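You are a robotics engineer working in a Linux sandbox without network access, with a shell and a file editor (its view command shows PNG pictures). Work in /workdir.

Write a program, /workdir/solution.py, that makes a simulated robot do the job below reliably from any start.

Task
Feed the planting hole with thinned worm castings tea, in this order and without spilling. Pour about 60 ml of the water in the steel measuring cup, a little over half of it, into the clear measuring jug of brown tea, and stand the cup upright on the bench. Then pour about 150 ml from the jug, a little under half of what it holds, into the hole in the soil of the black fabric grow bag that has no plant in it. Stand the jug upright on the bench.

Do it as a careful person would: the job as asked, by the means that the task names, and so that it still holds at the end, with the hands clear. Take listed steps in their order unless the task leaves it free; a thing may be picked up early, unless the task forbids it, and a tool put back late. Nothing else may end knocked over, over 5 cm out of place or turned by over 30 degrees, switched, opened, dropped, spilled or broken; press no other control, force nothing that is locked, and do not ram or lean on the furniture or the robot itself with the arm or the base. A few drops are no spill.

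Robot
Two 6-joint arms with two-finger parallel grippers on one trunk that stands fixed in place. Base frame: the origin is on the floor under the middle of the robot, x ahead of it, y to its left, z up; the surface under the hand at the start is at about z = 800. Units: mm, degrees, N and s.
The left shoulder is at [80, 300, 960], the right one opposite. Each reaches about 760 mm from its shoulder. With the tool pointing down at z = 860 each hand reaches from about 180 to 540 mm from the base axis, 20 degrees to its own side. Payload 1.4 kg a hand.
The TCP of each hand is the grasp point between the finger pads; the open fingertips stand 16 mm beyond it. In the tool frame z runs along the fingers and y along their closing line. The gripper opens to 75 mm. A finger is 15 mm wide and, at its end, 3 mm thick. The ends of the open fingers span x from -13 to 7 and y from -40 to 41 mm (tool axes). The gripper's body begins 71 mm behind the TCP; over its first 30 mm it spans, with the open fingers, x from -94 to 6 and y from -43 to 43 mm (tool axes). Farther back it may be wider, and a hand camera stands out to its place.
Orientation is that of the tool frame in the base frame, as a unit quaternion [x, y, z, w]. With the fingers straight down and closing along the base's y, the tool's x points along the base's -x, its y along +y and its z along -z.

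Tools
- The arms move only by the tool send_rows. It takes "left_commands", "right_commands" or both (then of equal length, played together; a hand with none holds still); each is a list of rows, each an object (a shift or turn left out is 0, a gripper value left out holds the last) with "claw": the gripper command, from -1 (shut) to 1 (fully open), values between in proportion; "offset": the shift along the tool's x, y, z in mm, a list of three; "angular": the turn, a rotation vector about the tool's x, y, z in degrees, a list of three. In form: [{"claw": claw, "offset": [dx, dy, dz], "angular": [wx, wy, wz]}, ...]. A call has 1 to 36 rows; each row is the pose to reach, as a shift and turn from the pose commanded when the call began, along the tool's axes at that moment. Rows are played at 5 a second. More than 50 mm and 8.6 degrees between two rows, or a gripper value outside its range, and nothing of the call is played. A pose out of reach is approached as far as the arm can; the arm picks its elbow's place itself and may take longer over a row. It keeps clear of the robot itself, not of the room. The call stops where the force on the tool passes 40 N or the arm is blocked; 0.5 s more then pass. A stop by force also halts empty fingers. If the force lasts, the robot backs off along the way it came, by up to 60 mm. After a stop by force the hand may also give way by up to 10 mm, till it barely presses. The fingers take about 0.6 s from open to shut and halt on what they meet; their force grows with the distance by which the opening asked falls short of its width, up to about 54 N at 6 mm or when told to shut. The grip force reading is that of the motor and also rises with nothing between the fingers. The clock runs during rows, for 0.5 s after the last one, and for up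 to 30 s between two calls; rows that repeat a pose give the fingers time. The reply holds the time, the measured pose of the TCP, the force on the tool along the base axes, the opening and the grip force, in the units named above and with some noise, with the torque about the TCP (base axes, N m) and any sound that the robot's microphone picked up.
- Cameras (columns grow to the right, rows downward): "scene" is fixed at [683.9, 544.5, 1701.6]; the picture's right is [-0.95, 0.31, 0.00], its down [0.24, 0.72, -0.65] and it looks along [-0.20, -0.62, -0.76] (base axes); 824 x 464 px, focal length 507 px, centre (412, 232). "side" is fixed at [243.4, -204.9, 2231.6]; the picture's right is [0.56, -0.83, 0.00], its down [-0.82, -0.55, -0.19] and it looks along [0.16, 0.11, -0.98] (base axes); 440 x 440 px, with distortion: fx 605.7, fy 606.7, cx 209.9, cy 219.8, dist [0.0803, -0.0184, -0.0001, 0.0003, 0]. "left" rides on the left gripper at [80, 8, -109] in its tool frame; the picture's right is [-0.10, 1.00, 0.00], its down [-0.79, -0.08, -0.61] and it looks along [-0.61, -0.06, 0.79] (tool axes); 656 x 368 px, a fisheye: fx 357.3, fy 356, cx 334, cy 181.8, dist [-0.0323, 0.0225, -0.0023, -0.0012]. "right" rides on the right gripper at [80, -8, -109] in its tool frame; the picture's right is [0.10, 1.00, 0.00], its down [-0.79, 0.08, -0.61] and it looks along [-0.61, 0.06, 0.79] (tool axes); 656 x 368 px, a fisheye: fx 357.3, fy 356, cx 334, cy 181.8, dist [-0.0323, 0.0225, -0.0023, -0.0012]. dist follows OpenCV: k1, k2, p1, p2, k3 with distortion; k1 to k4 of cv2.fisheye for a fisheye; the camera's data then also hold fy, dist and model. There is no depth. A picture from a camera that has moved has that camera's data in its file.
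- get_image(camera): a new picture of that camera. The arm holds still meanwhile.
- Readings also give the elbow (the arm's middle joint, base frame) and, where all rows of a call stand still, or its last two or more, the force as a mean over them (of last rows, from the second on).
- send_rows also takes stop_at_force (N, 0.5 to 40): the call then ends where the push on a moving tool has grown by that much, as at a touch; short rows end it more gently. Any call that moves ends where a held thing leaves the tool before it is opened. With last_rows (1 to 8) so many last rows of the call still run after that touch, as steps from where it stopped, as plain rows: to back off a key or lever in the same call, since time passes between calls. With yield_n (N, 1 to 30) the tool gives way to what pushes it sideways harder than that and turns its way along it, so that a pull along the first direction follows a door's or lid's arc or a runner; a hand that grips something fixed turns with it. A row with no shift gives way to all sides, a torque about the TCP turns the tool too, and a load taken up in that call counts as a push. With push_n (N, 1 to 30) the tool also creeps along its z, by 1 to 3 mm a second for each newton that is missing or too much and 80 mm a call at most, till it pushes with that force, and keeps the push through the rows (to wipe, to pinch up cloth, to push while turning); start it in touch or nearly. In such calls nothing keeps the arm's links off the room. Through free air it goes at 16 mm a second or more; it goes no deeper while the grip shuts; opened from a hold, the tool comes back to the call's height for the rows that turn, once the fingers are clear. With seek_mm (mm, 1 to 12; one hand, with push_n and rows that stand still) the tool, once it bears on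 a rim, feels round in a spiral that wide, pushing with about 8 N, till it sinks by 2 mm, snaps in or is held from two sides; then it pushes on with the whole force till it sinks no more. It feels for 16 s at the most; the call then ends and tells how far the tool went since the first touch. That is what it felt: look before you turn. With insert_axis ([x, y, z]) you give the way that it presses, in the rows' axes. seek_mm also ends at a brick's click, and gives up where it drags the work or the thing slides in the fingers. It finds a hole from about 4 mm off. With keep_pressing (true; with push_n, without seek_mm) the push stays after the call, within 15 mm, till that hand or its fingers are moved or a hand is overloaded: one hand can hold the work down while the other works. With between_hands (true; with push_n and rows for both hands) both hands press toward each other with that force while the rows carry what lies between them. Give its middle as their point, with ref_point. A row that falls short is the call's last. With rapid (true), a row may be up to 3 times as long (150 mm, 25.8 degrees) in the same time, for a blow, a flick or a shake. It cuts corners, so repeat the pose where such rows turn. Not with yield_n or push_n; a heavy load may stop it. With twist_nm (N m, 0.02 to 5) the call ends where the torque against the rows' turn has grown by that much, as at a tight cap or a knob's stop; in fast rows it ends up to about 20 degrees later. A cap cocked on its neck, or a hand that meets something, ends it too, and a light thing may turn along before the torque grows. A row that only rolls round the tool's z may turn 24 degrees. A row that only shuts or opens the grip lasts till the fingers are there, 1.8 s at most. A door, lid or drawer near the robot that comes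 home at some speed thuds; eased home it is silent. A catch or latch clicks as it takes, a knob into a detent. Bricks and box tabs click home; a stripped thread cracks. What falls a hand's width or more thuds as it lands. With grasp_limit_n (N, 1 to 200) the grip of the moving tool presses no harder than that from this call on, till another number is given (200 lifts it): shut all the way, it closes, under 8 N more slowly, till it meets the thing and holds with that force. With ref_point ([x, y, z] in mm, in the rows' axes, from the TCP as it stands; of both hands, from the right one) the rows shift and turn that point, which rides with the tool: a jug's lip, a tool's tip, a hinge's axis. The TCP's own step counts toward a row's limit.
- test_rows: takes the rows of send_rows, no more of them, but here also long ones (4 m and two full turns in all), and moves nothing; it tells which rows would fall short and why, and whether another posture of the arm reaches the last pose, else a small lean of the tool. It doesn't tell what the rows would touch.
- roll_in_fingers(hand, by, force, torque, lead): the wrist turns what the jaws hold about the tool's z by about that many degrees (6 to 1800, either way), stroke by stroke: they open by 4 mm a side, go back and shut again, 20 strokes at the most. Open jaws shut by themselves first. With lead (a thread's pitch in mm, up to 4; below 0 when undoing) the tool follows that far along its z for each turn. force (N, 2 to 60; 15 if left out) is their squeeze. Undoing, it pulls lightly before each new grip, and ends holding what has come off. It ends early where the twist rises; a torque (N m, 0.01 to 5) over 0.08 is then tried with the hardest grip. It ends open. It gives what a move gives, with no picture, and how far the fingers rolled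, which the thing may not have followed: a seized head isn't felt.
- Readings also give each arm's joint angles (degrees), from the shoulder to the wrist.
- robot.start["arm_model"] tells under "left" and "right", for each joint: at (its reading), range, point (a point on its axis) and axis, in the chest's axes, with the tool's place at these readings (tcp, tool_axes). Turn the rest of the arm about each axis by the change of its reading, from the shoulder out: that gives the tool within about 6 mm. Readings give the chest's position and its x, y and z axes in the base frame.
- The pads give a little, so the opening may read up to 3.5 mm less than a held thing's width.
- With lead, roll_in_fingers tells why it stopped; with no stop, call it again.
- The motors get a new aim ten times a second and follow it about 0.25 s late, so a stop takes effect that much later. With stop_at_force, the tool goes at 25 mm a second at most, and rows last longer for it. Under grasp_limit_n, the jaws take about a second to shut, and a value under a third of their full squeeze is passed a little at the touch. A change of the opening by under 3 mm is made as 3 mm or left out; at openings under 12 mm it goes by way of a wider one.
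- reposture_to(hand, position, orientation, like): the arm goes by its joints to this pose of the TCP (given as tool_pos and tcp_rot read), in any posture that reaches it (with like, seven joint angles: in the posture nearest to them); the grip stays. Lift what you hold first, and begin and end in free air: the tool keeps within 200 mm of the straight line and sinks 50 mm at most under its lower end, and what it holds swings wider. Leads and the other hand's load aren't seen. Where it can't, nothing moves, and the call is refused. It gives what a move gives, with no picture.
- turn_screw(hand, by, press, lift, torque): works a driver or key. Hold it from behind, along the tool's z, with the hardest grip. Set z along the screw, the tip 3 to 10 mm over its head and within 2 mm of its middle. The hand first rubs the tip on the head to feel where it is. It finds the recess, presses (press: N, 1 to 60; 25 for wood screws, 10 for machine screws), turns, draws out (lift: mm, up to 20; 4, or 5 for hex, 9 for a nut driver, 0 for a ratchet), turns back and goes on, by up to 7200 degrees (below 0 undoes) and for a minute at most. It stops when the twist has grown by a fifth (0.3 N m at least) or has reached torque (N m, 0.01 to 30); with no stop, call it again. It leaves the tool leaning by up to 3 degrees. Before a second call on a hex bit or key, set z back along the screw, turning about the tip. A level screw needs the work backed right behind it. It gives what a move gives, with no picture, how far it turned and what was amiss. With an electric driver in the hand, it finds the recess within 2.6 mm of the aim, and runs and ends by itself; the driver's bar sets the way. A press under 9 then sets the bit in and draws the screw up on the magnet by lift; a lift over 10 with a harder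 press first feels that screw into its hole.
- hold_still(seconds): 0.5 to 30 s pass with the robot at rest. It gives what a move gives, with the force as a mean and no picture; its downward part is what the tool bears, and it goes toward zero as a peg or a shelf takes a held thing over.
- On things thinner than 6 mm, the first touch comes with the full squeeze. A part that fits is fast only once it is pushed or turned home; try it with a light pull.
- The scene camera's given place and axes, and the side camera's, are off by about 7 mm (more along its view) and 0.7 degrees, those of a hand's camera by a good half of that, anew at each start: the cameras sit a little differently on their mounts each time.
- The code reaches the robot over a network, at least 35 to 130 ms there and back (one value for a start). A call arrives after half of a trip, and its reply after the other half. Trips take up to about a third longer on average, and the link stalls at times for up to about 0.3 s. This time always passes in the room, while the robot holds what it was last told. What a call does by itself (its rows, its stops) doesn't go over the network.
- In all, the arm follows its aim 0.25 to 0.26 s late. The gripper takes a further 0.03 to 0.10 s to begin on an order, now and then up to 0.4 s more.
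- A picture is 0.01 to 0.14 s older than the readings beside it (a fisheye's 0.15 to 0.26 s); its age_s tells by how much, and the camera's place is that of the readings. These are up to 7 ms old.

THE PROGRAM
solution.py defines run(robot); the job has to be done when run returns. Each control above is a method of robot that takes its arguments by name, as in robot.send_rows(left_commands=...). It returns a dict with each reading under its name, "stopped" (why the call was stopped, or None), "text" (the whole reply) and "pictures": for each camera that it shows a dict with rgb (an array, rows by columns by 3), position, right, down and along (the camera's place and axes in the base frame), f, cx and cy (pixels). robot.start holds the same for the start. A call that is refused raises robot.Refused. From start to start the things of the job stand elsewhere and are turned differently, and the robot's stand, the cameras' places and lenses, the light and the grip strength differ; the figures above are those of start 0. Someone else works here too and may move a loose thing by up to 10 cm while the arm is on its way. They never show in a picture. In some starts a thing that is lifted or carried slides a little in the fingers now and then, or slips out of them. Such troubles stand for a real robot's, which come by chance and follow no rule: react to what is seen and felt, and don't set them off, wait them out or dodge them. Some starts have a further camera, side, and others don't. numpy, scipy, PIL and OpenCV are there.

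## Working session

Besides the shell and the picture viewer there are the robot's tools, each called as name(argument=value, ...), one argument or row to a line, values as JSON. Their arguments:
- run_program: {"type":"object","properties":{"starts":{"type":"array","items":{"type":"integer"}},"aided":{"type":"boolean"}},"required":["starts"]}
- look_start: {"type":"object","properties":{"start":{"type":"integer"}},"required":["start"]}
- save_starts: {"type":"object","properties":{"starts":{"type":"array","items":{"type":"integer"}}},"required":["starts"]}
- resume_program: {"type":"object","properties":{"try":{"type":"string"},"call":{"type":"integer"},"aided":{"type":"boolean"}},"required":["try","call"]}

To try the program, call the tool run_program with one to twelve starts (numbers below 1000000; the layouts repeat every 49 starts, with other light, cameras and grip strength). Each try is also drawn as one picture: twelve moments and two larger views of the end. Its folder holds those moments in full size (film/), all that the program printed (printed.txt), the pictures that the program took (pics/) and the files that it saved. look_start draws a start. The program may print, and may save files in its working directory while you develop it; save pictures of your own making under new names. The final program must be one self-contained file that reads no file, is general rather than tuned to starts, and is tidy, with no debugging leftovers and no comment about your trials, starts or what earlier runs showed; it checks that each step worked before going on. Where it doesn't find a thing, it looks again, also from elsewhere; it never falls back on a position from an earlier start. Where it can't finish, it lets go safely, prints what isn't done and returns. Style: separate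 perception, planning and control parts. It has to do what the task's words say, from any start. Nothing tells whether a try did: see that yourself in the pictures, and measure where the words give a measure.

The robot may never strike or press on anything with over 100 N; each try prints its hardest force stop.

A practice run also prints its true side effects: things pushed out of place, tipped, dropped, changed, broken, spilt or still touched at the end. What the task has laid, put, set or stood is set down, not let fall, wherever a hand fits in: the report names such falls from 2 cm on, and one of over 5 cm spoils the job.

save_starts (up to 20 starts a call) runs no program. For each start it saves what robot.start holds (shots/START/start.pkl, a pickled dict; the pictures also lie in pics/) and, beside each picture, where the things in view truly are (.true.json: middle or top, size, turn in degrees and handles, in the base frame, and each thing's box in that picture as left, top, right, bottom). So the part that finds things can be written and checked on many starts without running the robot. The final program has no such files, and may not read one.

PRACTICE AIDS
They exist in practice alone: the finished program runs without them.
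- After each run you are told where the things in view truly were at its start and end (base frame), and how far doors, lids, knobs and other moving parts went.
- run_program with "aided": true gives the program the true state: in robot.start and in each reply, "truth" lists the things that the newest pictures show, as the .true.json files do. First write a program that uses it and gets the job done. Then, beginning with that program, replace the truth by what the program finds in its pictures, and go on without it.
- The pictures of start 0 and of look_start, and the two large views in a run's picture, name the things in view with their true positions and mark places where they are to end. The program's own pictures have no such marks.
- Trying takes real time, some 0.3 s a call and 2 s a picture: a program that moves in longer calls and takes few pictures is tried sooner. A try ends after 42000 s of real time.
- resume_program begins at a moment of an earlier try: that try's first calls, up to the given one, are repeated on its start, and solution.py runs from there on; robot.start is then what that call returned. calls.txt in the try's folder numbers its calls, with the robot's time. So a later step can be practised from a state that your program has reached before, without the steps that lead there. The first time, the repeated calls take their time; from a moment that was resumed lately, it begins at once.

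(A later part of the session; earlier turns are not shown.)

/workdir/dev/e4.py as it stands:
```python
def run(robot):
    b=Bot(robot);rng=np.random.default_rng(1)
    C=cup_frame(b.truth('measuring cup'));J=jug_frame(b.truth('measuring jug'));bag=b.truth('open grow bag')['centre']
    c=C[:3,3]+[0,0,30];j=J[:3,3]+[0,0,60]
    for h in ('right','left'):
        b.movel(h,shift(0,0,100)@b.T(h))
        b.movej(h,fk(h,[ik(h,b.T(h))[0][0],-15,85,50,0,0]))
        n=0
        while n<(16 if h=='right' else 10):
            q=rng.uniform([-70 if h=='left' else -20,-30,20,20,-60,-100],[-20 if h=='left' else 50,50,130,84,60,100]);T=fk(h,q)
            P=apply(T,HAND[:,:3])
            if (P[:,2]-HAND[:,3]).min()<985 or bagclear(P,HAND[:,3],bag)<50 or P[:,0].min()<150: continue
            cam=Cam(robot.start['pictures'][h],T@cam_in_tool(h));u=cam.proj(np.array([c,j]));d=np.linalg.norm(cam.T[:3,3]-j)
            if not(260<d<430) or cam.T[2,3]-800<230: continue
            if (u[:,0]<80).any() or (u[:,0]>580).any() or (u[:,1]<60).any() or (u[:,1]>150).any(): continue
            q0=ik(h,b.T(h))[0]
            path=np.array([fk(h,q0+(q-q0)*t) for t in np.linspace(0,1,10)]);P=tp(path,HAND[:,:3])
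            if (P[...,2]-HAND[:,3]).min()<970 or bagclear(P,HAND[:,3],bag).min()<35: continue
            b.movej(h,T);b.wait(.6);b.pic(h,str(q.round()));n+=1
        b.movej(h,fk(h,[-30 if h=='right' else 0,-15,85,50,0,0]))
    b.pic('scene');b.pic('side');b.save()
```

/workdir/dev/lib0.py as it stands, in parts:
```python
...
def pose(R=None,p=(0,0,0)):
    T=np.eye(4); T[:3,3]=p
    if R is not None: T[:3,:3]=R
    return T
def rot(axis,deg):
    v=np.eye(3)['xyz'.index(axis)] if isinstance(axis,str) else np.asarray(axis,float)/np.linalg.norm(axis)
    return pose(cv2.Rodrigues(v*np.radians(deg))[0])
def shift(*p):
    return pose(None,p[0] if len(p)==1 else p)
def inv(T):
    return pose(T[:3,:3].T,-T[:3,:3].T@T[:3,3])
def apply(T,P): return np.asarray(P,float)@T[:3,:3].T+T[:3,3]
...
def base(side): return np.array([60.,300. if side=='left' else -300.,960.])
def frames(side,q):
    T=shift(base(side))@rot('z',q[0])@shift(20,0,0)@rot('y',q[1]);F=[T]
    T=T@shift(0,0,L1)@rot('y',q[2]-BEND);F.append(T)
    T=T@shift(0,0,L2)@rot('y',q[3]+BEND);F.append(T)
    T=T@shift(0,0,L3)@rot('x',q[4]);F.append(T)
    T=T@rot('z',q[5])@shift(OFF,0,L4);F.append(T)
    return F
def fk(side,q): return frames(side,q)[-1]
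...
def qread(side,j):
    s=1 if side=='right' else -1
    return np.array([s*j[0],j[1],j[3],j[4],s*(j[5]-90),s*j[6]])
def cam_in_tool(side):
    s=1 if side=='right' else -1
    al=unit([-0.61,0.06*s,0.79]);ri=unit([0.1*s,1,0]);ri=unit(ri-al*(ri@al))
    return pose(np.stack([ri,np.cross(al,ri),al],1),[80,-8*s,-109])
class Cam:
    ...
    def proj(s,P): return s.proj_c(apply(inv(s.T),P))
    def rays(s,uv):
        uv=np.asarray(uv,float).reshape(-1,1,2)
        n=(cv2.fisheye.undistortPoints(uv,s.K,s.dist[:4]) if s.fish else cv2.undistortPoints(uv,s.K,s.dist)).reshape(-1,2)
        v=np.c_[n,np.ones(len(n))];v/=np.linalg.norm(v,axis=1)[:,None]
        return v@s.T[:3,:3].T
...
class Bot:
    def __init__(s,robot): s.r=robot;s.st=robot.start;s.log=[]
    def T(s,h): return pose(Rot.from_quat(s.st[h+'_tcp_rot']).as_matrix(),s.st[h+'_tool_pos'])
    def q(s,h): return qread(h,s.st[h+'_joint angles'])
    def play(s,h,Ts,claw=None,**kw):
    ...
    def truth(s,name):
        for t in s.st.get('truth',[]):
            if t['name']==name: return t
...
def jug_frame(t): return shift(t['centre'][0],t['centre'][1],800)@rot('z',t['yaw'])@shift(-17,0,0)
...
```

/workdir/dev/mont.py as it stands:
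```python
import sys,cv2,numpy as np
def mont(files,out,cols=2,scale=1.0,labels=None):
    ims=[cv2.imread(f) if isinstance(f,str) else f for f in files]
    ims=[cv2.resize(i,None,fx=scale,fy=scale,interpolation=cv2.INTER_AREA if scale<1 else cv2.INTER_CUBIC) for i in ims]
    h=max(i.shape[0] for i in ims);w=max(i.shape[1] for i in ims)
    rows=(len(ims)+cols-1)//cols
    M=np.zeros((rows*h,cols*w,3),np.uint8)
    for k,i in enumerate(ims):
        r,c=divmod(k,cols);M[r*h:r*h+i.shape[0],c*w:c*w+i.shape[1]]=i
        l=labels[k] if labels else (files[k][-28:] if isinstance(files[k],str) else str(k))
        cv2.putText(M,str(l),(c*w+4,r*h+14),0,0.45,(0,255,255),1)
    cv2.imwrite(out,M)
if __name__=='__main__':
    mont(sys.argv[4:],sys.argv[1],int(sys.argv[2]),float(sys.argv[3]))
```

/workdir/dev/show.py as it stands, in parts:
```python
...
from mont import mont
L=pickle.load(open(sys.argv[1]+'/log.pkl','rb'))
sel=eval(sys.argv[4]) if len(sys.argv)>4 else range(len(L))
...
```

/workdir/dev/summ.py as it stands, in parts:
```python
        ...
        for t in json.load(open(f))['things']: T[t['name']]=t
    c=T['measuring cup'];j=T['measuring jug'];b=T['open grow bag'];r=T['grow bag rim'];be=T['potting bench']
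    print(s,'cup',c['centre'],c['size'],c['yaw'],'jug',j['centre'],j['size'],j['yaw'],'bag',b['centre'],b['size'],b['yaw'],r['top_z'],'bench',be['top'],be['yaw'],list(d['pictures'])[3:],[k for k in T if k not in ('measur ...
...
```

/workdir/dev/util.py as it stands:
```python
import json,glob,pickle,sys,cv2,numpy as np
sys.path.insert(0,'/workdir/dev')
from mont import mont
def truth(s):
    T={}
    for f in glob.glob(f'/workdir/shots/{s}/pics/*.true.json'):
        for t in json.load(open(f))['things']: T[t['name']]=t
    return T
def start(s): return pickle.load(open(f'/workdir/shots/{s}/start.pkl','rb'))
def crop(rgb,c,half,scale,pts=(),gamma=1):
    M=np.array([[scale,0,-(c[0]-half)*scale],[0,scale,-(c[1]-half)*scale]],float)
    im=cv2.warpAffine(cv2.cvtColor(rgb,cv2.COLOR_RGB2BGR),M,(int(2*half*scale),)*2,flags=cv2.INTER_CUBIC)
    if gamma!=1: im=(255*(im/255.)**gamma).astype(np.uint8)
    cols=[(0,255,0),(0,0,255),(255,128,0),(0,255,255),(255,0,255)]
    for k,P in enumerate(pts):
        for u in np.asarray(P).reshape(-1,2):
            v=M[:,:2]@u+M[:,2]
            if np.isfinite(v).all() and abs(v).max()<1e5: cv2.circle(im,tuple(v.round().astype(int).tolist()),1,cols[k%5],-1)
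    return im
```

View /tmp/m.png

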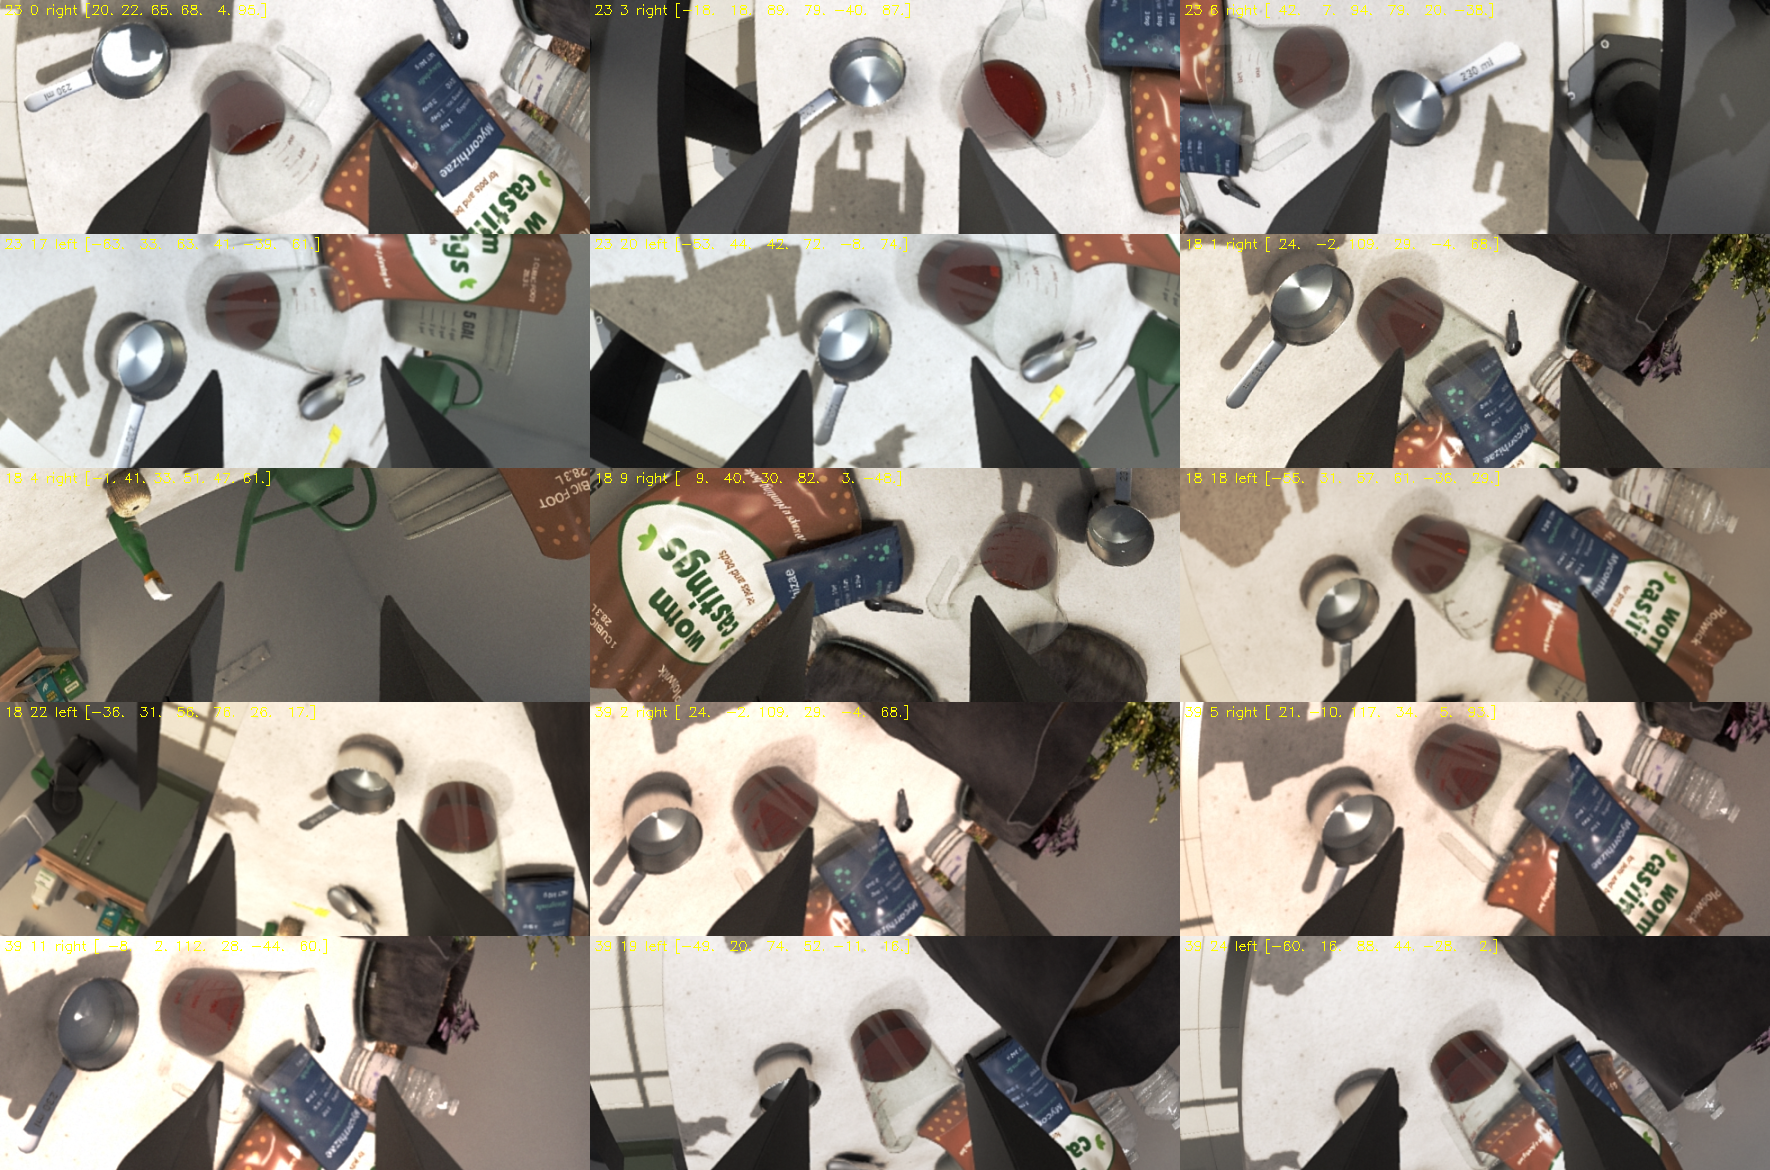

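```bash
cd /workdir; cat > dev/fit.py <<'E'
exec(open('/workdir/dev/lib0.py').read());exec(open('/workdir/dev/util.py').read())
from scipy.optimize import least_squares
from scipy import ndimage as ndi
np.set_printoptions(precision=2,suppress=True,linewidth=200)
def samp(im,uv):
    uv=np.asarray(uv,np.float32);s=uv.shape[:-1];u=uv.reshape(-1,2)
    return ndi.map_coordinates(im,[u[:,1],u[:,0]],order=1,mode='nearest').reshape(s)
def ring(r,z,a): return np.c_[r*np.cos(a),r*np.sin(a),0*a+z]
def cone_az(c,r0,k):
    rho=np.hypot(c[0],c[1]);ac=np.arctan2(c[1],c[0]);al=np.arccos(np.clip((r0+k*c[2])/rho,-1,1))
    near=ac+np.linspace(-al,al,26)[2:-2];far=ac+np.linspace(al,2*np.pi-al,44)[2:-2]
    return near,far,ac,al
def tea_curves(az,r0,k,z0,h,rb=0):
    near,far,ac,al=az;z=np.linspace(z0+8,h-4,8)
    return [ring(r0+k*z0-rb,z0,near),ring(r0+k*z,z,0*z+ac+al),ring(r0+k*h,h,far),ring(r0+k*z[::-1],z[::-1],0*z+ac-al)]
def normals(uv):
    t=np.gradient(uv,axis=0);t/=np.linalg.norm(t,axis=1)[:,None]+1e-9
    return np.c_[-t[:,1],t[:,0]]
def fingermask(rgbs):
    m=np.max([r.astype(float).mean(-1) for r in rgbs],0);m=np.percentile([r.astype(float).mean(-1) for r in rgbs],85,axis=0)<95
    m[:125]=0;return ndi.binary_dilation(m,iterations=4)
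def corr(x): return pose(cv2.Rodrigues(np.radians(x[:3]))[0],x[3:6])
def edges(g,uv,n,reach,mask):
    s=np.arange(-reach-1,reach+1.01,.5);pr=samp(g,uv[:,None]+s[None,:,None]*n[:,None]);d=np.gradient(pr,axis=1)*2
    w=d*np.exp(-.5*(s/reach)**2);i=np.clip(w[:,2:-2].argmax(1)+2,1,len(s)-2);r=np.arange(len(uv))
    for _ in range(3): i=np.clip(np.where(d[r,i+1]>d[r,i],i+1,np.where(d[r,i-1]>d[r,i],i-1,i)),1,len(s)-2)
    a,b,c=d[r,i-1],d[r,i],d[r,i+1];o=s[i]+.5*np.clip(.5*(a-c)/(a-2*b+c-1e-9),-1,1)
    H,W=g.shape;ok=(b>4)&(uv[:,0]>4)&(uv[:,0]<W-5)&(uv[:,1]>4)&(uv[:,1]<H-5)&(samp(mask.astype(np.float32),uv)<.1)
    return uv+o[:,None]*n,ok
class V: pass
def load(run,hands=('left','right')):
    L=pickle.load(open(run+'/log.pkl','rb'));s=int(run.split('start')[1]);T=truth(s);vs=[]
    for h in hands:
        E=[e for e in L if e['cam']==h]
        if not E: continue
        m=fingermask([e['pic']['rgb'] for e in E])
        for e in E:
            v=V();v.cam=Cam(e['pic']);v.T0=v.cam.T.copy();v.h=h;v.mask=m;v.q=qread(h,e['st'][h+'_joint angles']);v.x=np.zeros(6)
            v.tool=pose(Rot.from_quat(e['st'][h+'_tcp_rot']).as_matrix(),e['st'][h+'_tool_pos'])
            v.g=cv2.GaussianBlur(v.cam.rgb[...,1].astype(np.float32),(0,0),.7);v.s=s;v.tr=T
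            if (apply(inv(v.T0),jug_frame(T['measuring jug'])[:3,3])[2])>100: vs.append(v)
    return vs
A=np.linspace(0,2*np.pi,60,endpoint=False)
def curves(v,P,h):
    t=v.tr;c=t['measuring cup'];j=t['measuring jug']
    C=shift(c['centre'][0],c['centre'][1],800)@rot('z',c['yaw'])@shift(-43.5,0,0)
    J=shift(j['centre'][0],j['centre'][1],800)@rot('z',j['yaw'])@shift(-P['joff'],0,0)
    if not hasattr(v,'az'): v.az=cone_az(apply(inv(J),v.T0[:3,3]),P['r0'],P['k'])
    fx=t['potting bench']['top'][0]-510;ys=np.linspace(-500,100,30)
    return [apply(C,ring(P['rc'],P['zc'],A[4:-3]))]+[apply(J,c) for c in tea_curves(v.az,P['r0'],P['k'],P['z0'],h)]+[np.c_[0*ys+fx+P['fe'],ys,0*ys+800]]
def measure(v,P,h,reach,first=False):
    v.cam.T=v.T0@corr(v.x);cs=[v.cam.proj(c) for c in curves(v,P,h)];ns=[normals(c) for c in cs]
    uv=np.vstack(cs);n=np.vstack(ns);v.part=np.concatenate([[i]*len(c) for i,c in enumerate(cs)]);off=np.zeros_like(uv)
    if first:
        gy,gx=np.gradient(cv2.GaussianBlur(v.g,(0,0),1.2));mag=np.sqrt(gx**2+gy**2+25);gx=gx/mag*~v.mask;gy=gy/mag*~v.mask
        d=np.mgrid[-36:37:1.5,-36:37:1.5].reshape(2,-1).T
        for sel in (v.part==0,(v.part>0)&(v.part<5)):
            u=uv[sel][None]+d[:,None];sc=(samp(gx,u)*n[sel,0]+samp(gy,u)*n[sel,1]).mean(1);off[sel]=d[sc.argmax()]
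    v.e,v.ok=edges(v.g,uv+off,n,reach,v.mask);v.n=n
    v.ok&=v.part<5
def resid(v,P,h,x):
    v.cam.T=v.T0@corr(x);return ((v.cam.proj(np.vstack(curves(v,P,h)))-v.e)*v.n).sum(1)*v.ok
E
cat > /tmp/t.py <<'E'
exec(open('dev/fit.py').read())
P=dict(joff=17,r0=46,k=.08,z0=3,rc=39,zc=52,fe=0);H={23:40,18:40,39:40}
vs=sum([load(f'runs/009_start{s}') for s in H],[])
pri=np.array([1/3,1/3,1/3,1/10,1/10,1/10])
for v in vs:
    for it,reach in enumerate((6,5,3)):
        measure(v,P,H[v.s],reach,it==0)
        v.x=least_squares(lambda x:np.r_[resid(v,P,H[v.s],x),x*pri],v.x,loss='soft_l1',f_scale=1).x
vs=[v for v in vs if v.ok[v.part==0].sum()>30 and v.ok[v.part>0].sum()>50]
keys=['joff','r0','k','z0','zc'];st=np.array([.1,.1,.002,.1,.1,.1,.1,.1])
for it in range(8):
    S=np.zeros((8,8));g=np.zeros(8)
    p=np.array([P[k] for k in keys]+list(H.values()),float)
    for v in vs:
        measure(v,P,H[v.s],2.5)
        v.x=least_squares(lambda x:np.r_[resid(v,P,H[v.s],x),x*pri],v.x,loss='cauchy',f_scale=.6).x
        def f(p,x): return resid(v,{**P,**dict(zip(keys,p))},p[5+list(H).index(v.s)],x)
        r=f(p,v.x);w=1/np.sqrt(1+(r/.6)**2)
        Jp=np.array([(f(p+st*e,v.x)-r)/st[i] for i,e in enumerate(np.eye(8))]).T*w[:,None];Jx=np.array([(f(p,v.x+.01*e)-r)/.01 for e in np.eye(6)]).T*w[:,None]
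        Hx=np.linalg.inv(Jx.T@Jx+np.diag(pri**2));B=Jp.T@Jx
        S+=Jp.T@Jp-B@Hx@B.T;g+=Jp.T@(r*w);v.rms=np.median(abs(r[v.ok]))
    S[4,4]+=1e3;p-=np.linalg.solve(S,g);P.update(zip(keys,p));H=dict(zip(H,p[5:]))
    print(np.round(p,3).tolist(),np.median([v.rms for v in vs]),len(vs))
pickle.dump((P,H,[(v.s,v.h,v.q,v.x,v.T0,v.tool,v.rms) for v in vs]),open('/tmp/fit.pkl','wb'))
for v in vs[:22]: print(v.s,v.h,v.q.round(),v.x,round(v.rms,2))
ims=[]
for v in vs[::7][:8]:
    v.cam.T=v.T0@corr(v.x);uv=v.cam.proj(np.vstack(curves(v,P,H[v.s])));sel=(v.part>0)&(v.part<5)
    ims.append(crop(v.cam.rgb,uv[sel].mean(0),70,3,[uv[sel]]))
mont(ims,'/tmp/m.png',4)
E
time python3 /tmp/t.py
```

```text
[16.164, 45.866, 0.091, 2.776, 52.0, 43.701, 42.861, 42.034] 0.41978697848201374 67
[15.619, 45.984, 0.091, 3.401, 52.001, 44.725, 44.329, 43.537] 0.2946028493092453 67
[15.334, 46.172, 0.087, 3.989, 52.002, 45.338, 45.236, 44.66] 0.24470981777050163 67
[15.211, 46.315, 0.084, 4.51, 52.003, 45.743, 45.756, 45.6] 0.2280908652300807 67
[15.14, 46.411, 0.081, 4.865, 52.004, 45.982, 46.063, 46.102] 0.22341200259450983 67
[15.122, 46.438, 0.081, 5.05, 52.006, 46.123, 46.215, 46.356] 0.20847350231814077 67
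[15.118, 46.459, 0.08, 5.168, 52.007, 46.219, 46.304, 46.51] 0.21050684894820493 67
[15.116, 46.456, 0.08, 5.21, 52.008, 46.259, 46.346, 46.584] 0.2120299568237671 67
23 left [-42.  43.  44.  66.  12. -93.] [-1.68 -1.45 -0.68  3.83 -9.42  1.55] 0.26
23 left [-63.  34.  64.  41. -38.  60.] [ -0.44   3.15   0.06 -11.18   5.09   3.24] 0.18
23 left [-58.  48.  19.  78. -23.  48.] [ -1.28   2.83   0.48 -11.68   5.38   4.92] 0.16
23 left [-45.  37.  60.  47.   8. -84.] [ -1.58  -1.59  -0.38   4.95 -11.77  -0.59] 0.21
23 left [-52.  44.  40.  72.  -7.  74.] [-0.05  3.16  0.76 -8.97  3.    7.6 ] 0.23
23 left [-57.  40.  58.  38. -37.  40.] [ -1.4    3.08  -0.16 -11.95   0.93   1.33] 0.21
23 left [-55.  46.  41.  44.  -8. -82.] [ -1.36  -1.82  -0.69   6.19 -11.98  -4.41] 0.22
23 left [-50.  46.  38.  48.   3. -94.] [ -1.42  -1.9    0.03   8.02 -15.45  -3.48] 0.21
23 left [-50.  44.  34.  82.  -0.  27.] [-1.93  2.07  0.81 -9.58 -4.18  8.8 ] 0.18
23 left [-52.  37.  44.  68. -15.  38.] [ -1.44   2.78   0.48 -11.93   0.07   5.71] 0.19
23 right [20. 21. 66. 67.  4. 95.] [ 0.09  0.46 -2.57 -2.19 -2.29  5.21] 0.23
23 right [19.  1. 94. 48.  2. 91.] [ 0.46  0.83 -2.38 -5.31 -2.06  3.91] 0.26
23 right [ 21. -10. 117.  34.   5.  93.] [ 0.65  0.97 -1.56 -7.07  1.3   6.85] 0.18
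23 right [-18.  17.  90.  78. -40.  87.] [ 2.84  1.84 -0.22 -2.69  8.2   1.46] 0.23
23 right [ -5.  12.  89.  57. -13. -65.] [-1.13  1.05 -0.09  4.76 -1.65  4.18] 0.25
23 right [-14.  -2. 101.  46. -45.  80.] [ 2.06  1.12  0.02 -1.95  9.22  1.6 ] 0.27
23 right [ 42.   7.  94.  79.  19. -37.] [ 0.48  1.19 -0.16  3.95 -1.61 10.1 ] 0.19
23 right [ 25.  14.  76.  84.  -1. -21.] [-0.41  1.36 -0.46  2.88 -4.66  6.02] 0.21
23 right [  2.  23.  49.  83.  -7. -68.] [-2.1   0.24 -0.27 13.2  -8.17  0.85] 0.21
23 right [ 16.  14.  75.  67.  11. -58.] [-0.44  1.02 -0.32  8.49 -2.44  5.34] 0.3
23 right [-12. -10. 104.  49. -19. -54.] [-1.15  0.67 -0.14 11.46 -2.7   5.02] 0.2
23 right [  6.  10.  84.  63.   0. -36.] [-0.91  1.21  0.1   5.68 -5.28  3.63] 0.19
real	0m14.462s
user	0m14.334s
sys	0m0.280s
```

View /tmp/m.png

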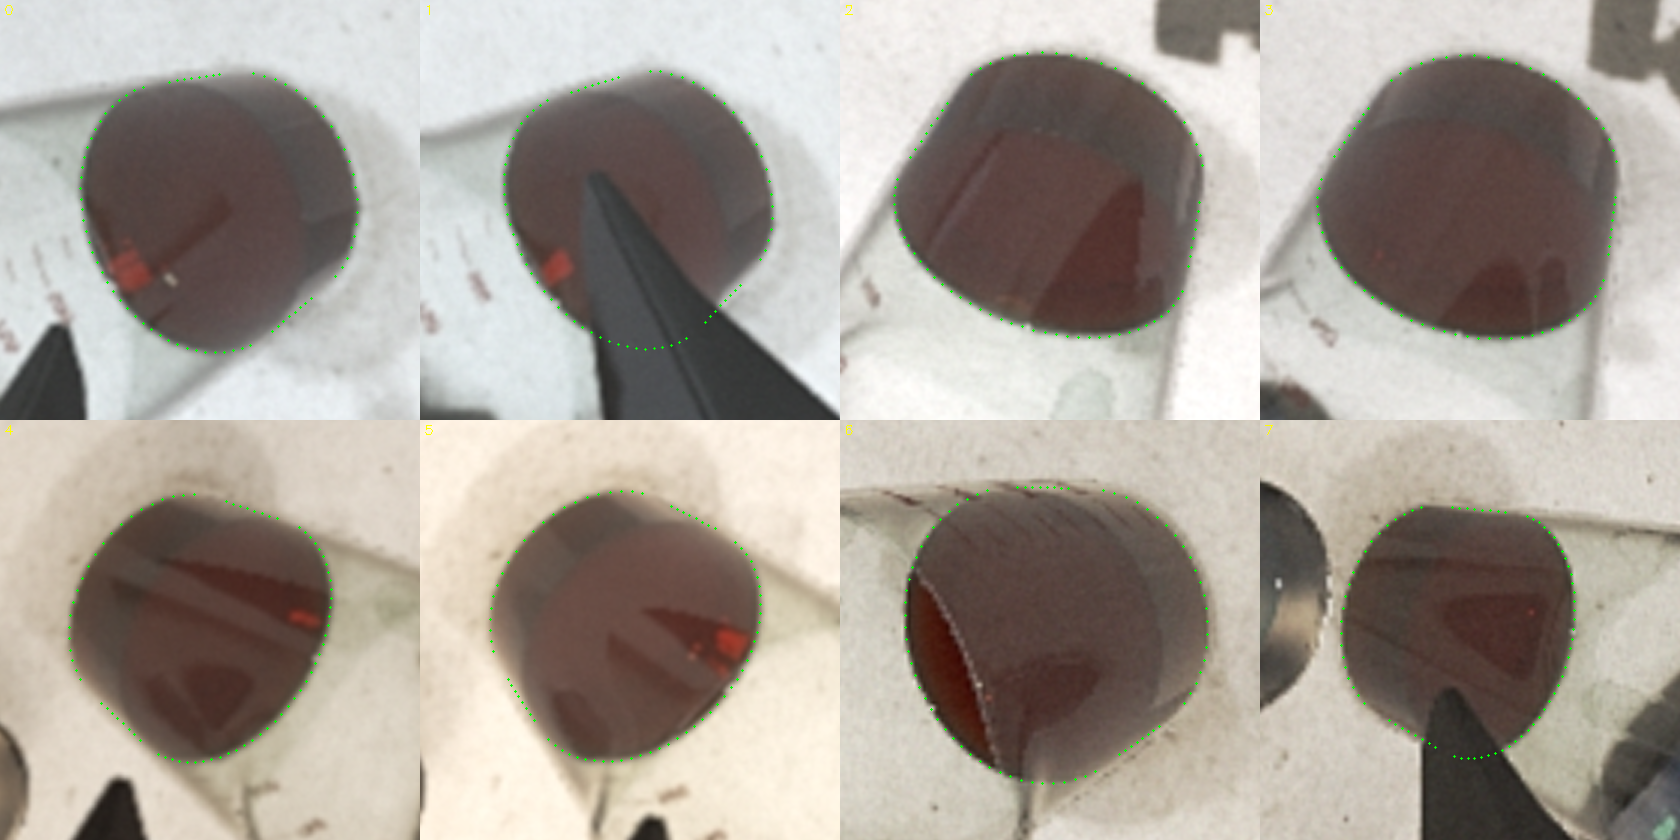

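```bash
cd /workdir
cat > /tmp/t.py <<'E'
exec(open('dev/fit.py').read())
P,H,D=pickle.load(open('/tmp/fit.pkl','rb'))
def torq(h,q):
    F=frames(h,q);b=base(h)
    org=[b,F[0][:3,3],F[1][:3,3],F[2][:3,3],F[3][:3,3],F[3][:3,3]];ax=[np.array([0,0,1.]),F[0][:3,1],F[1][:3,1],F[2][:3,1],F[3][:3,0],F[4][:3,2]]
    ms=[(1,1.47,apply(F[0],[0,0,130])),(2,.98,apply(F[1],[0,0,125])),(3,.47,apply(F[2],[0,0,55])),(4,.4,apply(F[3],[0,0,10])),(5,.8,apply(F[4],[-38,0,-100]))]
    return np.array([sum(np.cross(p-org[j],[0,0,-9.81e-3*m])@ax[j] for k,m,p in ms if k>=j) for j in range(6)])
keys=sorted({(d[0],d[1]) for d in D});tau=[torq(d[1],d[2]) for d in D];print(np.mean(tau,0),np.std(tau,0))
def res(p,mode,raw=False):
    out=[]
    for i,(d,t) in enumerate(zip(D,tau)):
        s,h,q,x,T0,tool,rms=d;k=keys.index((s,h));o=p[18+12*k:30+12*k]
        prev=D[i-1][2] if i and D[i-1][:2]==d[:2] else q
        dq=o[:6]+p[:6]*t*mode[0]+p[6:12]*np.tanh(t/.1)*mode[1]+p[12:18]*np.tanh((q-prev)/2)*mode[2]
        M=fk(h,q+dq)@inv(fk(h,q))@T0@corr(o[6:]);Tt=T0@corr(x)
        tr=truth_[s];pts=np.array([tr['measuring cup']['centre'],tr['measuring jug']['centre']])
        e=apply(inv(M),pts)-apply(inv(Tt),pts);w=Rot.from_matrix(M[:3,:3].T@Tt[:3,:3]).as_rotvec(degrees=True)
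        out.append(np.r_[e.ravel()*np.tile([1,1,.5],2),w*2])
    if raw: return np.array(out)
    return np.r_[np.ravel(out),p[:18]*.3,(p[18:].reshape(-1,12)*np.r_[[1/1.5]*6,[1/.3]*3,[1/2.5]*3]).ravel()]
truth_={s:truth(s) for s in H}
p0=np.zeros(18+12*len(keys));print('raw',np.sqrt((res(p0,(0,0,0),1)**2).mean(0)))
for mode in ((0,0,0),(1,0,0),(1,1,0),(1,1,1)):
    r=least_squares(res,p0,args=(mode,),loss='soft_l1',f_scale=2,max_nfev=8);p=r.x
    print(mode,np.sqrt((res(p,mode,1)**2).mean(0)),'\n  c',p[:6],'bl',p[6:12],'dir',p[12:18])
for k,key in enumerate(keys): print(key,p[18+12*k:30+12*k])
E
time python3 /tmp/t.py
```

```text
[ 0.    8.21  5.88  0.7   0.05 -0.01] [0.   2.44 0.43 0.38 0.21 0.02]
raw [10.22 12.88  4.91 12.09 15.14  4.35  5.86  6.85  5.6 ]
(0, 0, 0) [4.58 5.15 2.66 3.46 1.72 1.24 4.15 4.19 3.18] 
  c [0. 0. 0. 0. 0. 0.] bl [0. 0. 0. 0. 0. 0.] dir [0. 0. 0. 0. 0. 0.]
(1, 0, 0) [5.49 5.56 3.28 3.63 6.1  2.58 4.41 5.31 4.9 ] 
  c [ 0.    0.07 -0.04  0.05 -0.2   0.02] bl [-0. -0. -0. -0.  0.  0.] dir [-0.  0. -0.  0.  0. -0.]
(1, 1, 0) [5.53 5.48 3.19 3.81 6.16 2.6  4.41 5.22 4.9 ] 
  c [ 0.    0.07  0.04  0.11 -0.13  0.02] bl [-0.   -0.1  -0.27 -0.26 -0.1   0.22] dir [ 0.  0.  0.  0. -0. -0.]
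(1, 1, 1) [5.6  6.41 3.26 4.   6.94 2.7  4.5  5.38 5.  ] 
  c [ 0.    0.1  -0.05  0.08 -0.07  0.02] bl [ 0.   -0.12 -0.15 -0.12 -0.03  0.16] dir [-0.11 -0.09  0.01 -0.09 -0.08  0.1 ]
(18, 'left') [ 0.76  0.99  0.95  0.7  -0.35  0.08  0.52 -0.01  0.09 -0.   -0.1   0.02]
(18, 'right') [ 0.55 -0.57 -0.54 -0.55 -0.99  0.25 -0.62 -0.18  0.22 -0.03  0.1   0.  ]
(23, 'left') [-0.35 -0.32 -0.51 -0.62  0.02 -0.16 -0.32  0.43 -0.03  0.06  0.03  0.04]
(23, 'right') [ 0.21  0.16  0.43  0.34 -0.61 -0.23 -0.21  0.74 -0.05  0.12  0.01  0.06]
(39, 'left') [ 0.21  0.13  0.14  0.09 -0.1  -0.06  0.15  0.04 -0.05  0.   -0.02 -0.  ]
(39, 'right') [ 0.26 -0.52 -0.62 -0.58  0.26 -0.31 -0.07 -0.02 -0.29 -0.04  0.01 -0.06]
real	0m44.279s
user	0m47.162s
sys	0m0.036s
```

```bash
cd /workdir; python3 - <<'E'
s=open('/tmp/t.py').read()
s=s[:s.index('for mode in')]+'''
for mode in ((0,0,0),(1,0,0),(1,1,0),(1,1,1)):
    r0=res(p0,mode);J=np.array([(res(p0+.01*e,mode)-r0)/.01 for e in np.eye(len(p0))]).T;p=p0.copy();n=9*len(D)
    for it in range(25):
        r=res(p,mode);v=np.sqrt((r[:n].reshape(-1,9)**2).mean(1));w=np.r_[np.repeat(1/np.sqrt(1+(v/1.5)**2),9),np.ones(len(r)-n)]
        p-=np.linalg.lstsq(J*w[:,None],r*w,rcond=None)[0]
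    R=res(p,mode,1)
    print(mode,np.median(abs(R),0)*1.48,(v>4).sum(),'\\n  c',p[:6],'bl',p[6:12],'dir',p[12:18])
for k,key in enumerate(keys): print(key,p[18+12*k:30+12*k])
'''
open('/tmp/t.py','w').write(s);open('dev/armfit.py','w').write(s)
E
time python3 /tmp/t.py
```

```text
[ 0.    8.21  5.88  0.7   0.05 -0.01] [0.   2.44 0.43 0.38 0.21 0.02]
raw [10.22 12.88  4.91 12.09 15.14  4.35  5.86  6.85  5.6 ]
(0, 0, 0) [2.77 1.16 1.03 1.88 1.56 0.93 1.18 2.52 0.93] 7 
  c [0. 0. 0. 0. 0. 0.] bl [0. 0. 0. 0. 0. 0.] dir [0. 0. 0. 0. 0. 0.]
(1, 0, 0) [2.53 1.31 0.91 1.83 1.8  1.02 1.32 2.04 1.12] 6 
  c [ 0.    0.11 -0.07  0.44 -0.39  9.61] bl [-0. -0. -0. -0. -0.  0.] dir [-0.  0. -0. -0.  0. -0.]
(1, 1, 0) [2.09 1.21 0.9  1.52 1.98 1.02 1.19 1.42 1.13] 6 
  c [ 0.    0.12 -0.33  0.48 -0.91  0.15] bl [-0.   -2.36  4.86  0.33  0.12  1.45] dir [ 0.  0. -0. -0.  0.  0.]
(1, 1, 1) [1.75 1.46 0.89 1.41 1.43 0.93 1.07 1.33 1.2 ] 6 
  c [ 0.    0.11 -0.39  0.48 -0.97  0.14] bl [-0.   -2.13  5.19  0.42  0.16  1.3 ] dir [-0.17 -0.06  0.04  0.13 -0.04 -0.04]
(18, 'left') [ 0.9   1.7  -1.43  0.42 -0.75  0.54 -0.7  -0.1   0.13 -4.36 -0.06  7.19]
(18, 'right') [-0.56 -1.2   1.66 -6.05 -2.72  0.   -0.29 -0.04  0.02 -1.32  4.37 -4.63]
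(23, 'left') [-0.99 -0.41  0.87 -4.91 -1.24 -0.92 -0.64  0.19  0.09  0.61 -0.55  0.06]
(23, 'right') [-0.92  0.1  -1.18 -0.86 -2.   -1.66  0.04 -0.   -0.27  4.66  0.66  6.93]
(39, 'left') [ 2.64  0.93 -0.31 -0.68  0.1  -2.76  0.03  0.06 -0.11  0.34  0.04  0.67]
(39, 'right') [ 0.73 -1.55  1.44 -5.73  0.95 -1.39 -0.47  0.11  0.04 -0.37 -2.07 -8.24]
real	0m8.503s
user	0m10.838s
sys	0m0.087s
```

```bash
cd /workdir
cat > /tmp/t.py <<'E'
exec(open('dev/fit.py').read())
P,H,D=pickle.load(open('/tmp/fit.pkl','rb'))
vs=sum([load(f'runs/009_start{s}') for s in H],[]);V2=[]
for v in vs:
    for d in D:
        if d[0]==v.s and np.allclose(d[2],v.q) and d[6]<.3: v.cam.T=d[4]@corr(d[3]);V2.append(v)
def frame(v,name,off):
    t=v.tr[name];return shift(t['centre'][0],t['centre'][1],800)@rot('z',t['yaw'])@shift(-off,0,0)
def stack(name,off,Pl,cond):
    acc=0;n=0
    for v in V2:
        F=frame(v,name,off);c=apply(inv(F),v.cam.T[:3,3])
        if not cond(c): continue
        uv=v.cam.proj(apply(F,Pl));g=np.log(v.g+5);gy,gx=np.gradient(g);m=np.hypot(gx,gy);m=m/(m+.02)
        ok=(samp(v.mask.astype(np.float32),uv)<.1)&(uv[...,0]>0)&(uv[...,0]<655)&(uv[...,1]>0)&(uv[...,1]<367)
        acc=acc+samp(m,uv)*ok;n=n+ok
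    a=acc/np.maximum(n,1);return cv2.cvtColor(np.clip(a*330,0,255).astype(np.uint8),cv2.COLOR_GRAY2BGR)
def grid(im,xs,ys):
    for x in range(-200,200,20):
        if xs[0]<x<xs[-1]: u=int((x-xs[0])*3);cv2.line(im,(u,0),(u,8),(0,255,0));cv2.putText(im,str(x),(u-8,30),0,.35,(0,255,0));im[::6,u]=(0,160,0)
        if min(ys)<x<max(ys): u=int((ys[0]-x)*3);cv2.putText(im,str(x),(0,u+3),0,.35,(0,255,0));im[u,::6]=(0,160,0)
    return im
xs=np.arange(-90,130,1/3);zs=np.arange(160,-10,-1/3);ys=np.arange(85,-85,-1/3)
X,Z=np.meshgrid(xs,zs);X2,Y=np.meshgrid(xs,ys)
ims=[grid(stack('measuring jug',15.1,np.stack([X,0*X,Z],-1),lambda c:abs(c[1])>1.3*abs(c[0]) and c[2]<1.6*abs(c[1])),xs,zs),
 grid(stack('measuring jug',15.1,np.stack([X2,Y,0*X2+144],-1),lambda c:True),xs,ys),
 grid(stack('measuring cup',43.5,np.stack([X2,Y,0*X2+51],-1),lambda c:True),xs,ys)]
Y2,Z2=np.meshgrid(xs,zs)
ims.append(grid(stack('measuring jug',15.1,np.stack([0*Y2+95,Y2,Z2],-1),lambda c:abs(c[0])>.8*abs(c[1])),xs,zs))
mont(ims,'/tmp/m.png',2)
E
time python3 /tmp/t.py
```

```text
real	0m6.311s
user	0m6.129s
sys	0m0.320s
```

View /tmp/m.png

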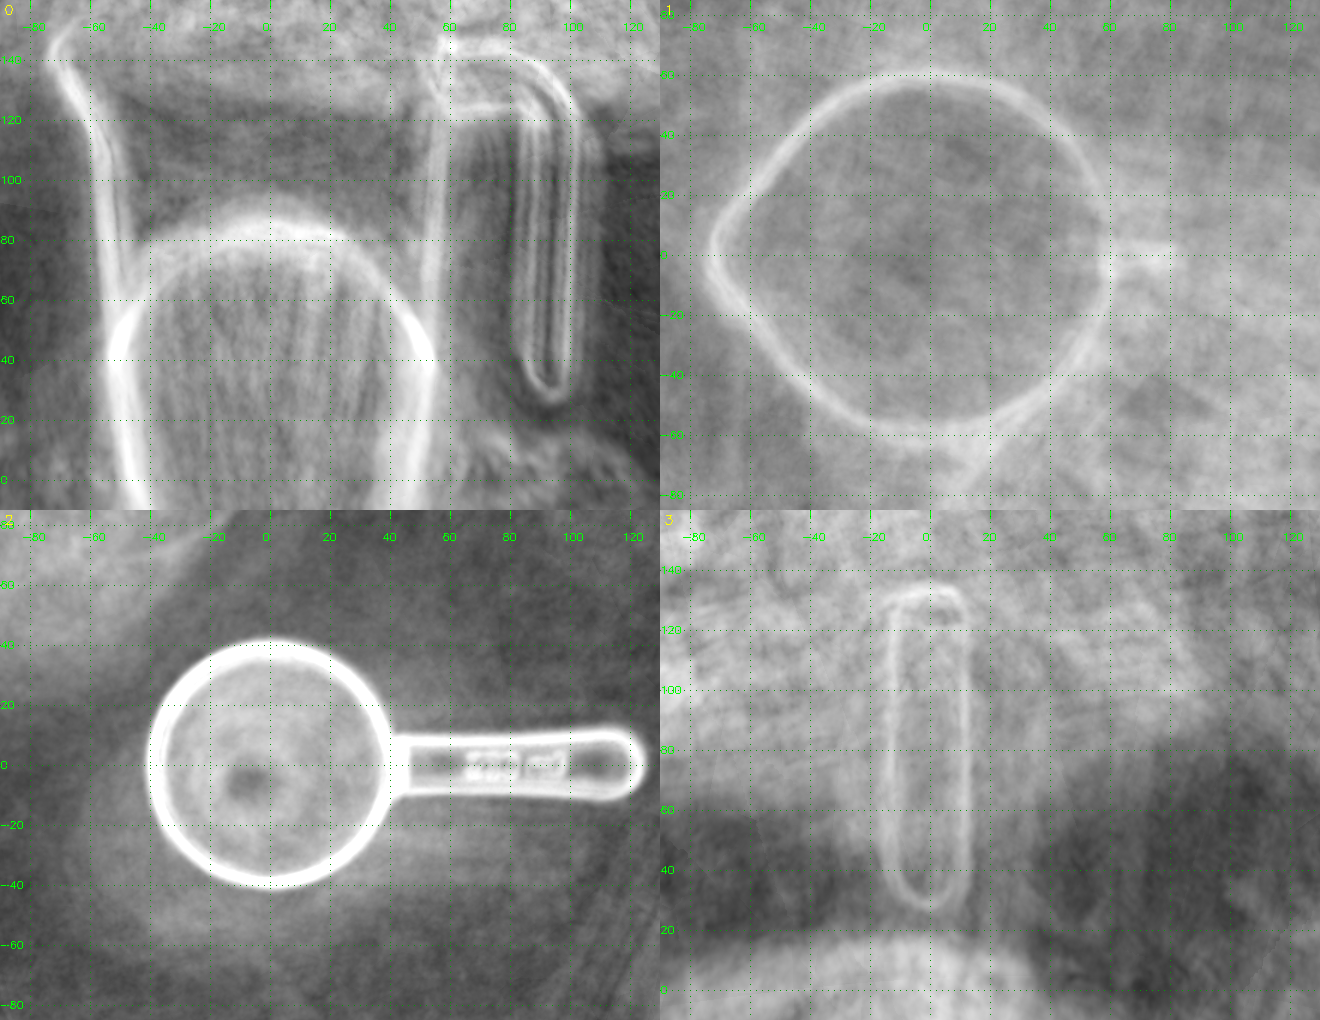

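```bash
cd /workdir
cat > /tmp/t.py <<'E'
exec(open('dev/fit.py').read())
S=[start(s) for s in range(60)]
ims=[]
for h in ('right','left'):
    m=np.mean([d['pictures'][h]['rgb'].mean(-1)<85 for d in S if d['left_tool_pos'][0]<450],0)
    cam=Cam(S[0]['pictures'][h],cam_in_tool(h));o=cam.T[:3,3]
    from contourpy import contour_generator
E
cat > /tmp/t.py <<'E'
exec(open('dev/fit.py').read())
S=[start(s) for s in range(60)]
ims=[]
for h in ('right','left'):
    cam=Cam(S[0]['pictures'][h],cam_in_tool(h));o=cam.T[:3,3]
    print(h,'spec tips',cam.proj([[7,-37.5,16],[7,37.5,16],[-3,-37.5,16],[-3,37.5,16],[-13,-37.5,16]]).round(1).tolist())
    res={-1:[],1:[]}
    for d in S:
        if h=='left' and d['left_tool_pos'][0]>450: continue
        g=d['pictures'][h]['rgb'].mean(-1);m=(g<80);m[:110]=0;m[250:]=0
        lab,n=ndi.label(ndi.binary_opening(m,iterations=1))
        for sgn,u in ((-1,(215,215)),(1,(445,215))):
            k=lab[u[1],u[0]]
            if not k: continue
            M=lab==k;ys,xs=np.nonzero(M);y0=ys.min()
            if not 115<y0<175 or M[y0+60].sum()>90 or M[y0+10].sum()>25: continue
            row=[]
            for dy in (3,10,20,35,50,70):
                x=np.nonzero(M[y0+dy])[0];row+=[[x.min()-.5,y0+dy],[x.max()+.5,y0+dy]]
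            res[sgn].append([[xs[ys==y0].mean(),y0-.5]]+row)
    for sgn in (-1,1):
        r=np.median(res[sgn],0);print(h,sgn,len(res[sgn]),'sd',np.std(res[sgn],0)[0])
        v=cam.rays(r);inner=[0]+list(range(2 if sgn<0 else 1,13,2));outer=list(range(1 if sgn<0 else 2,13,2))
        print('  px',r[inner].round().tolist(),r[outer].round().tolist())
        print('  inner on y=37.5',(o+v[inner]*((sgn*37.5-o[1])/v[inner,1])[:,None]).round(1).tolist())
        # outer on plane through tip leaning with finger
        nrm=np.array([1,0,0.]);print('  outer on x=-3',(o+v[outer]*((-3-o[0])/v[outer,0])[:,None]).round(1).tolist())
        print('  inner on x=-3',(o+v[inner]*((-3-o[0])/v[inner,0])[:,None]).round(1).tolist())
for s in (21,):
    for k,t in truth(s).items(): print(k,t.get('centre'),t.get('size'),t.get('foot_top_z'))
E
python3 /tmp/t.py
```

```text
right spec tips [[244.8, 129.3], [424.8, 144.7], [245.6, 149.6], [419.4, 164.0], [246.6, 168.6]]
right -1 60 sd [6.39 6.17]
  px [[237.0, 134.0], [242.0, 137.0], [242.0, 144.0], [242.0, 154.0], [240.0, 169.0], [238.0, 184.0], [236.0, 204.0]] [[232.0, 137.0], [226.0, 144.0], [218.0, 154.0], [207.0, 169.0], [190.0, 184.0], [168.0, 204.0]]
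  inner on y=37.5 [[12.3, -37.5, 3.4], [7.0, -37.5, 9.8], [4.1, -37.5, 9.2], [-0.1, -37.5, 8.3], [-4.1, -37.5, 3.5], [-8.5, -37.5, -0.7], [-13.4, -37.5, -7.2]]
  outer on x=-3 [[-3.0, -45.6, 25.5], [-3.0, -46.9, 19.4], [-3.0, -48.4, 11.3], [-3.0, -50.2, 0.3], [-3.0, -54.2, -9.8], [-3.0, -59.1, -22.0]]
  inner on x=-3 [[-3.0, -44.2, 28.8], [-3.0, -41.5, 26.0], [-3.0, -40.2, 20.2], [-3.0, -38.6, 12.5], [-3.0, -37.1, 1.9], [-3.0, -35.7, -7.4], [-3.0, -34.2, -18.5]]
right 1 35 sd [6.21 5.75]
  px [[428.0, 148.0], [422.0, 152.0], [420.0, 159.0], [418.0, 169.0], [418.0, 184.0], [418.0, 199.0], [418.0, 219.0]] [[432.0, 152.0], [438.0, 159.0], [444.0, 169.0], [454.0, 184.0], [464.0, 199.0], [486.0, 219.0]]
  inner on y=37.5 [[8.3, 37.5, 11.0], [3.1, 37.5, 16.3], [-0.6, 37.5, 16.4], [-6.1, 37.5, 16.6], [-10.4, 37.5, 11.2], [-14.4, 37.5, 5.7], [-19.5, 37.5, -1.5]]
  outer on x=-3 [[-3.0, 46.3, 27.1], [-3.0, 47.4, 21.5], [-3.0, 48.9, 13.9], [-3.0, 50.3, 3.4], [-3.0, 52.1, -6.1], [-3.0, 58.9, -17.3]]
  inner on x=-3 [[-3.0, 44.6, 29.9], [-3.0, 41.1, 26.2], [-3.0, 38.8, 20.1], [-3.0, 35.8, 12.0], [-3.0, 33.8, 1.4], [-3.0, 32.0, -8.1], [-3.0, 30.0, -19.3]]
left spec tips [[243.2, 144.7], [423.2, 129.3], [248.6, 164.0], [422.4, 149.6], [253.8, 181.9]]
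left -1 17 sd [7.19 6.31]
  px [[242.0, 148.0], [246.0, 151.0], [248.0, 158.0], [250.0, 168.0], [250.0, 183.0], [252.0, 198.0], [252.0, 218.0]] [[238.0, 151.0], [234.0, 158.0], [226.0, 168.0], [218.0, 183.0], [204.0, 198.0], [176.0, 218.0]]
  inner on y=37.5 [[7.1, -37.5, 13.6], [3.4, -37.5, 16.6], [-1.2, -37.5, 18.0], [-5.9, -37.5, 16.9], [-10.1, -37.5, 11.5], [-15.1, -37.5, 7.2], [-21.3, -37.5, 1.0]]
  outer on x=-3 [[-3.0, -44.9, 27.8], [-3.0, -46.1, 22.1], [-3.0, -47.6, 14.5], [-3.0, -49.0, 3.9], [-3.0, -52.3, -5.4], [-3.0, -61.4, -16.6]]
  inner on x=-3 [[-3.0, -43.8, 30.6], [-3.0, -41.3, 27.1], [-3.0, -38.5, 20.8], [-3.0, -36.0, 12.7], [-3.0, -33.9, 2.0], [-3.0, -31.7, -7.6], [-3.0, -29.3, -18.8]]
left 1 47 sd [7.15 6.8 ]
  px [[428.0, 132.0], [424.0, 135.0], [424.0, 142.0], [424.0, 152.0], [424.0, 167.0], [426.0, 182.0], [428.0, 202.0]] [[434.0, 135.0], [438.0, 142.0], [446.0, 152.0], [458.0, 167.0], [474.0, 182.0], [498.0, 202.0]]
  inner on y=37.5 [[11.1, 37.5, 7.0], [5.8, 37.5, 13.4], [1.7, 37.5, 14.6], [-2.7, 37.5, 13.7], [-8.1, 37.5, 10.4], [-12.1, 37.5, 5.1], [-19.3, 37.5, 0.7]]
  outer on x=-3 [[-3.0, 45.1, 27.4], [-3.0, 46.0, 21.2], [-3.0, 47.5, 12.9], [-3.0, 49.6, 1.7], [-3.0, 53.2, -8.5], [-3.0, 58.3, -20.8]]
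  inner on x=-3 [[-3.0, 43.5, 30.8], [-3.0, 41.0, 27.9], [-3.0, 39.3, 22.0], [-3.0, 37.6, 14.1], [-3.0, 35.8, 3.5], [-3.0, 34.6, -6.1], [-3.0, 32.7, -17.3]]
measuring cup [302.0, -102.0, 826.0] [165.0, 78.0, 52.0] [800.0, 852.0]
measuring jug [495.0, -96.0, 872.0] [173.0, 120.0, 145.0] [800.0, 945.0]
potting bench None [2040.0, 1020.0] None
open grow bag [450.0, 170.0, 877.0] [334.0, 335.0, 153.0] [800.0, 954.0]
grow bag rim [450.0, 170.0, 993.0] None None
potting scoop [585.0, -570.0, 821.0] [219.0, 75.0, 41.0] [800.0, 841.0]
mycorrhizae pouch [709.0, -172.0, 854.0] [152.0, 52.0, 100.0] [800.0, 909.0]
pouch top [769.0, -207.0, 927.0] None None
blueberry plant [800.0, 471.0, 1060.0] [357.0, 321.0, 512.0] [803.0, 1318.0]
black nursery pot [783.0, 483.0, 893.0] [223.0, 223.0, 186.0] [800.0, 986.0]
plant label [520.0, -715.0, 801.0] [62.0, 105.0, 2.0] [800.0, 802.0]
```

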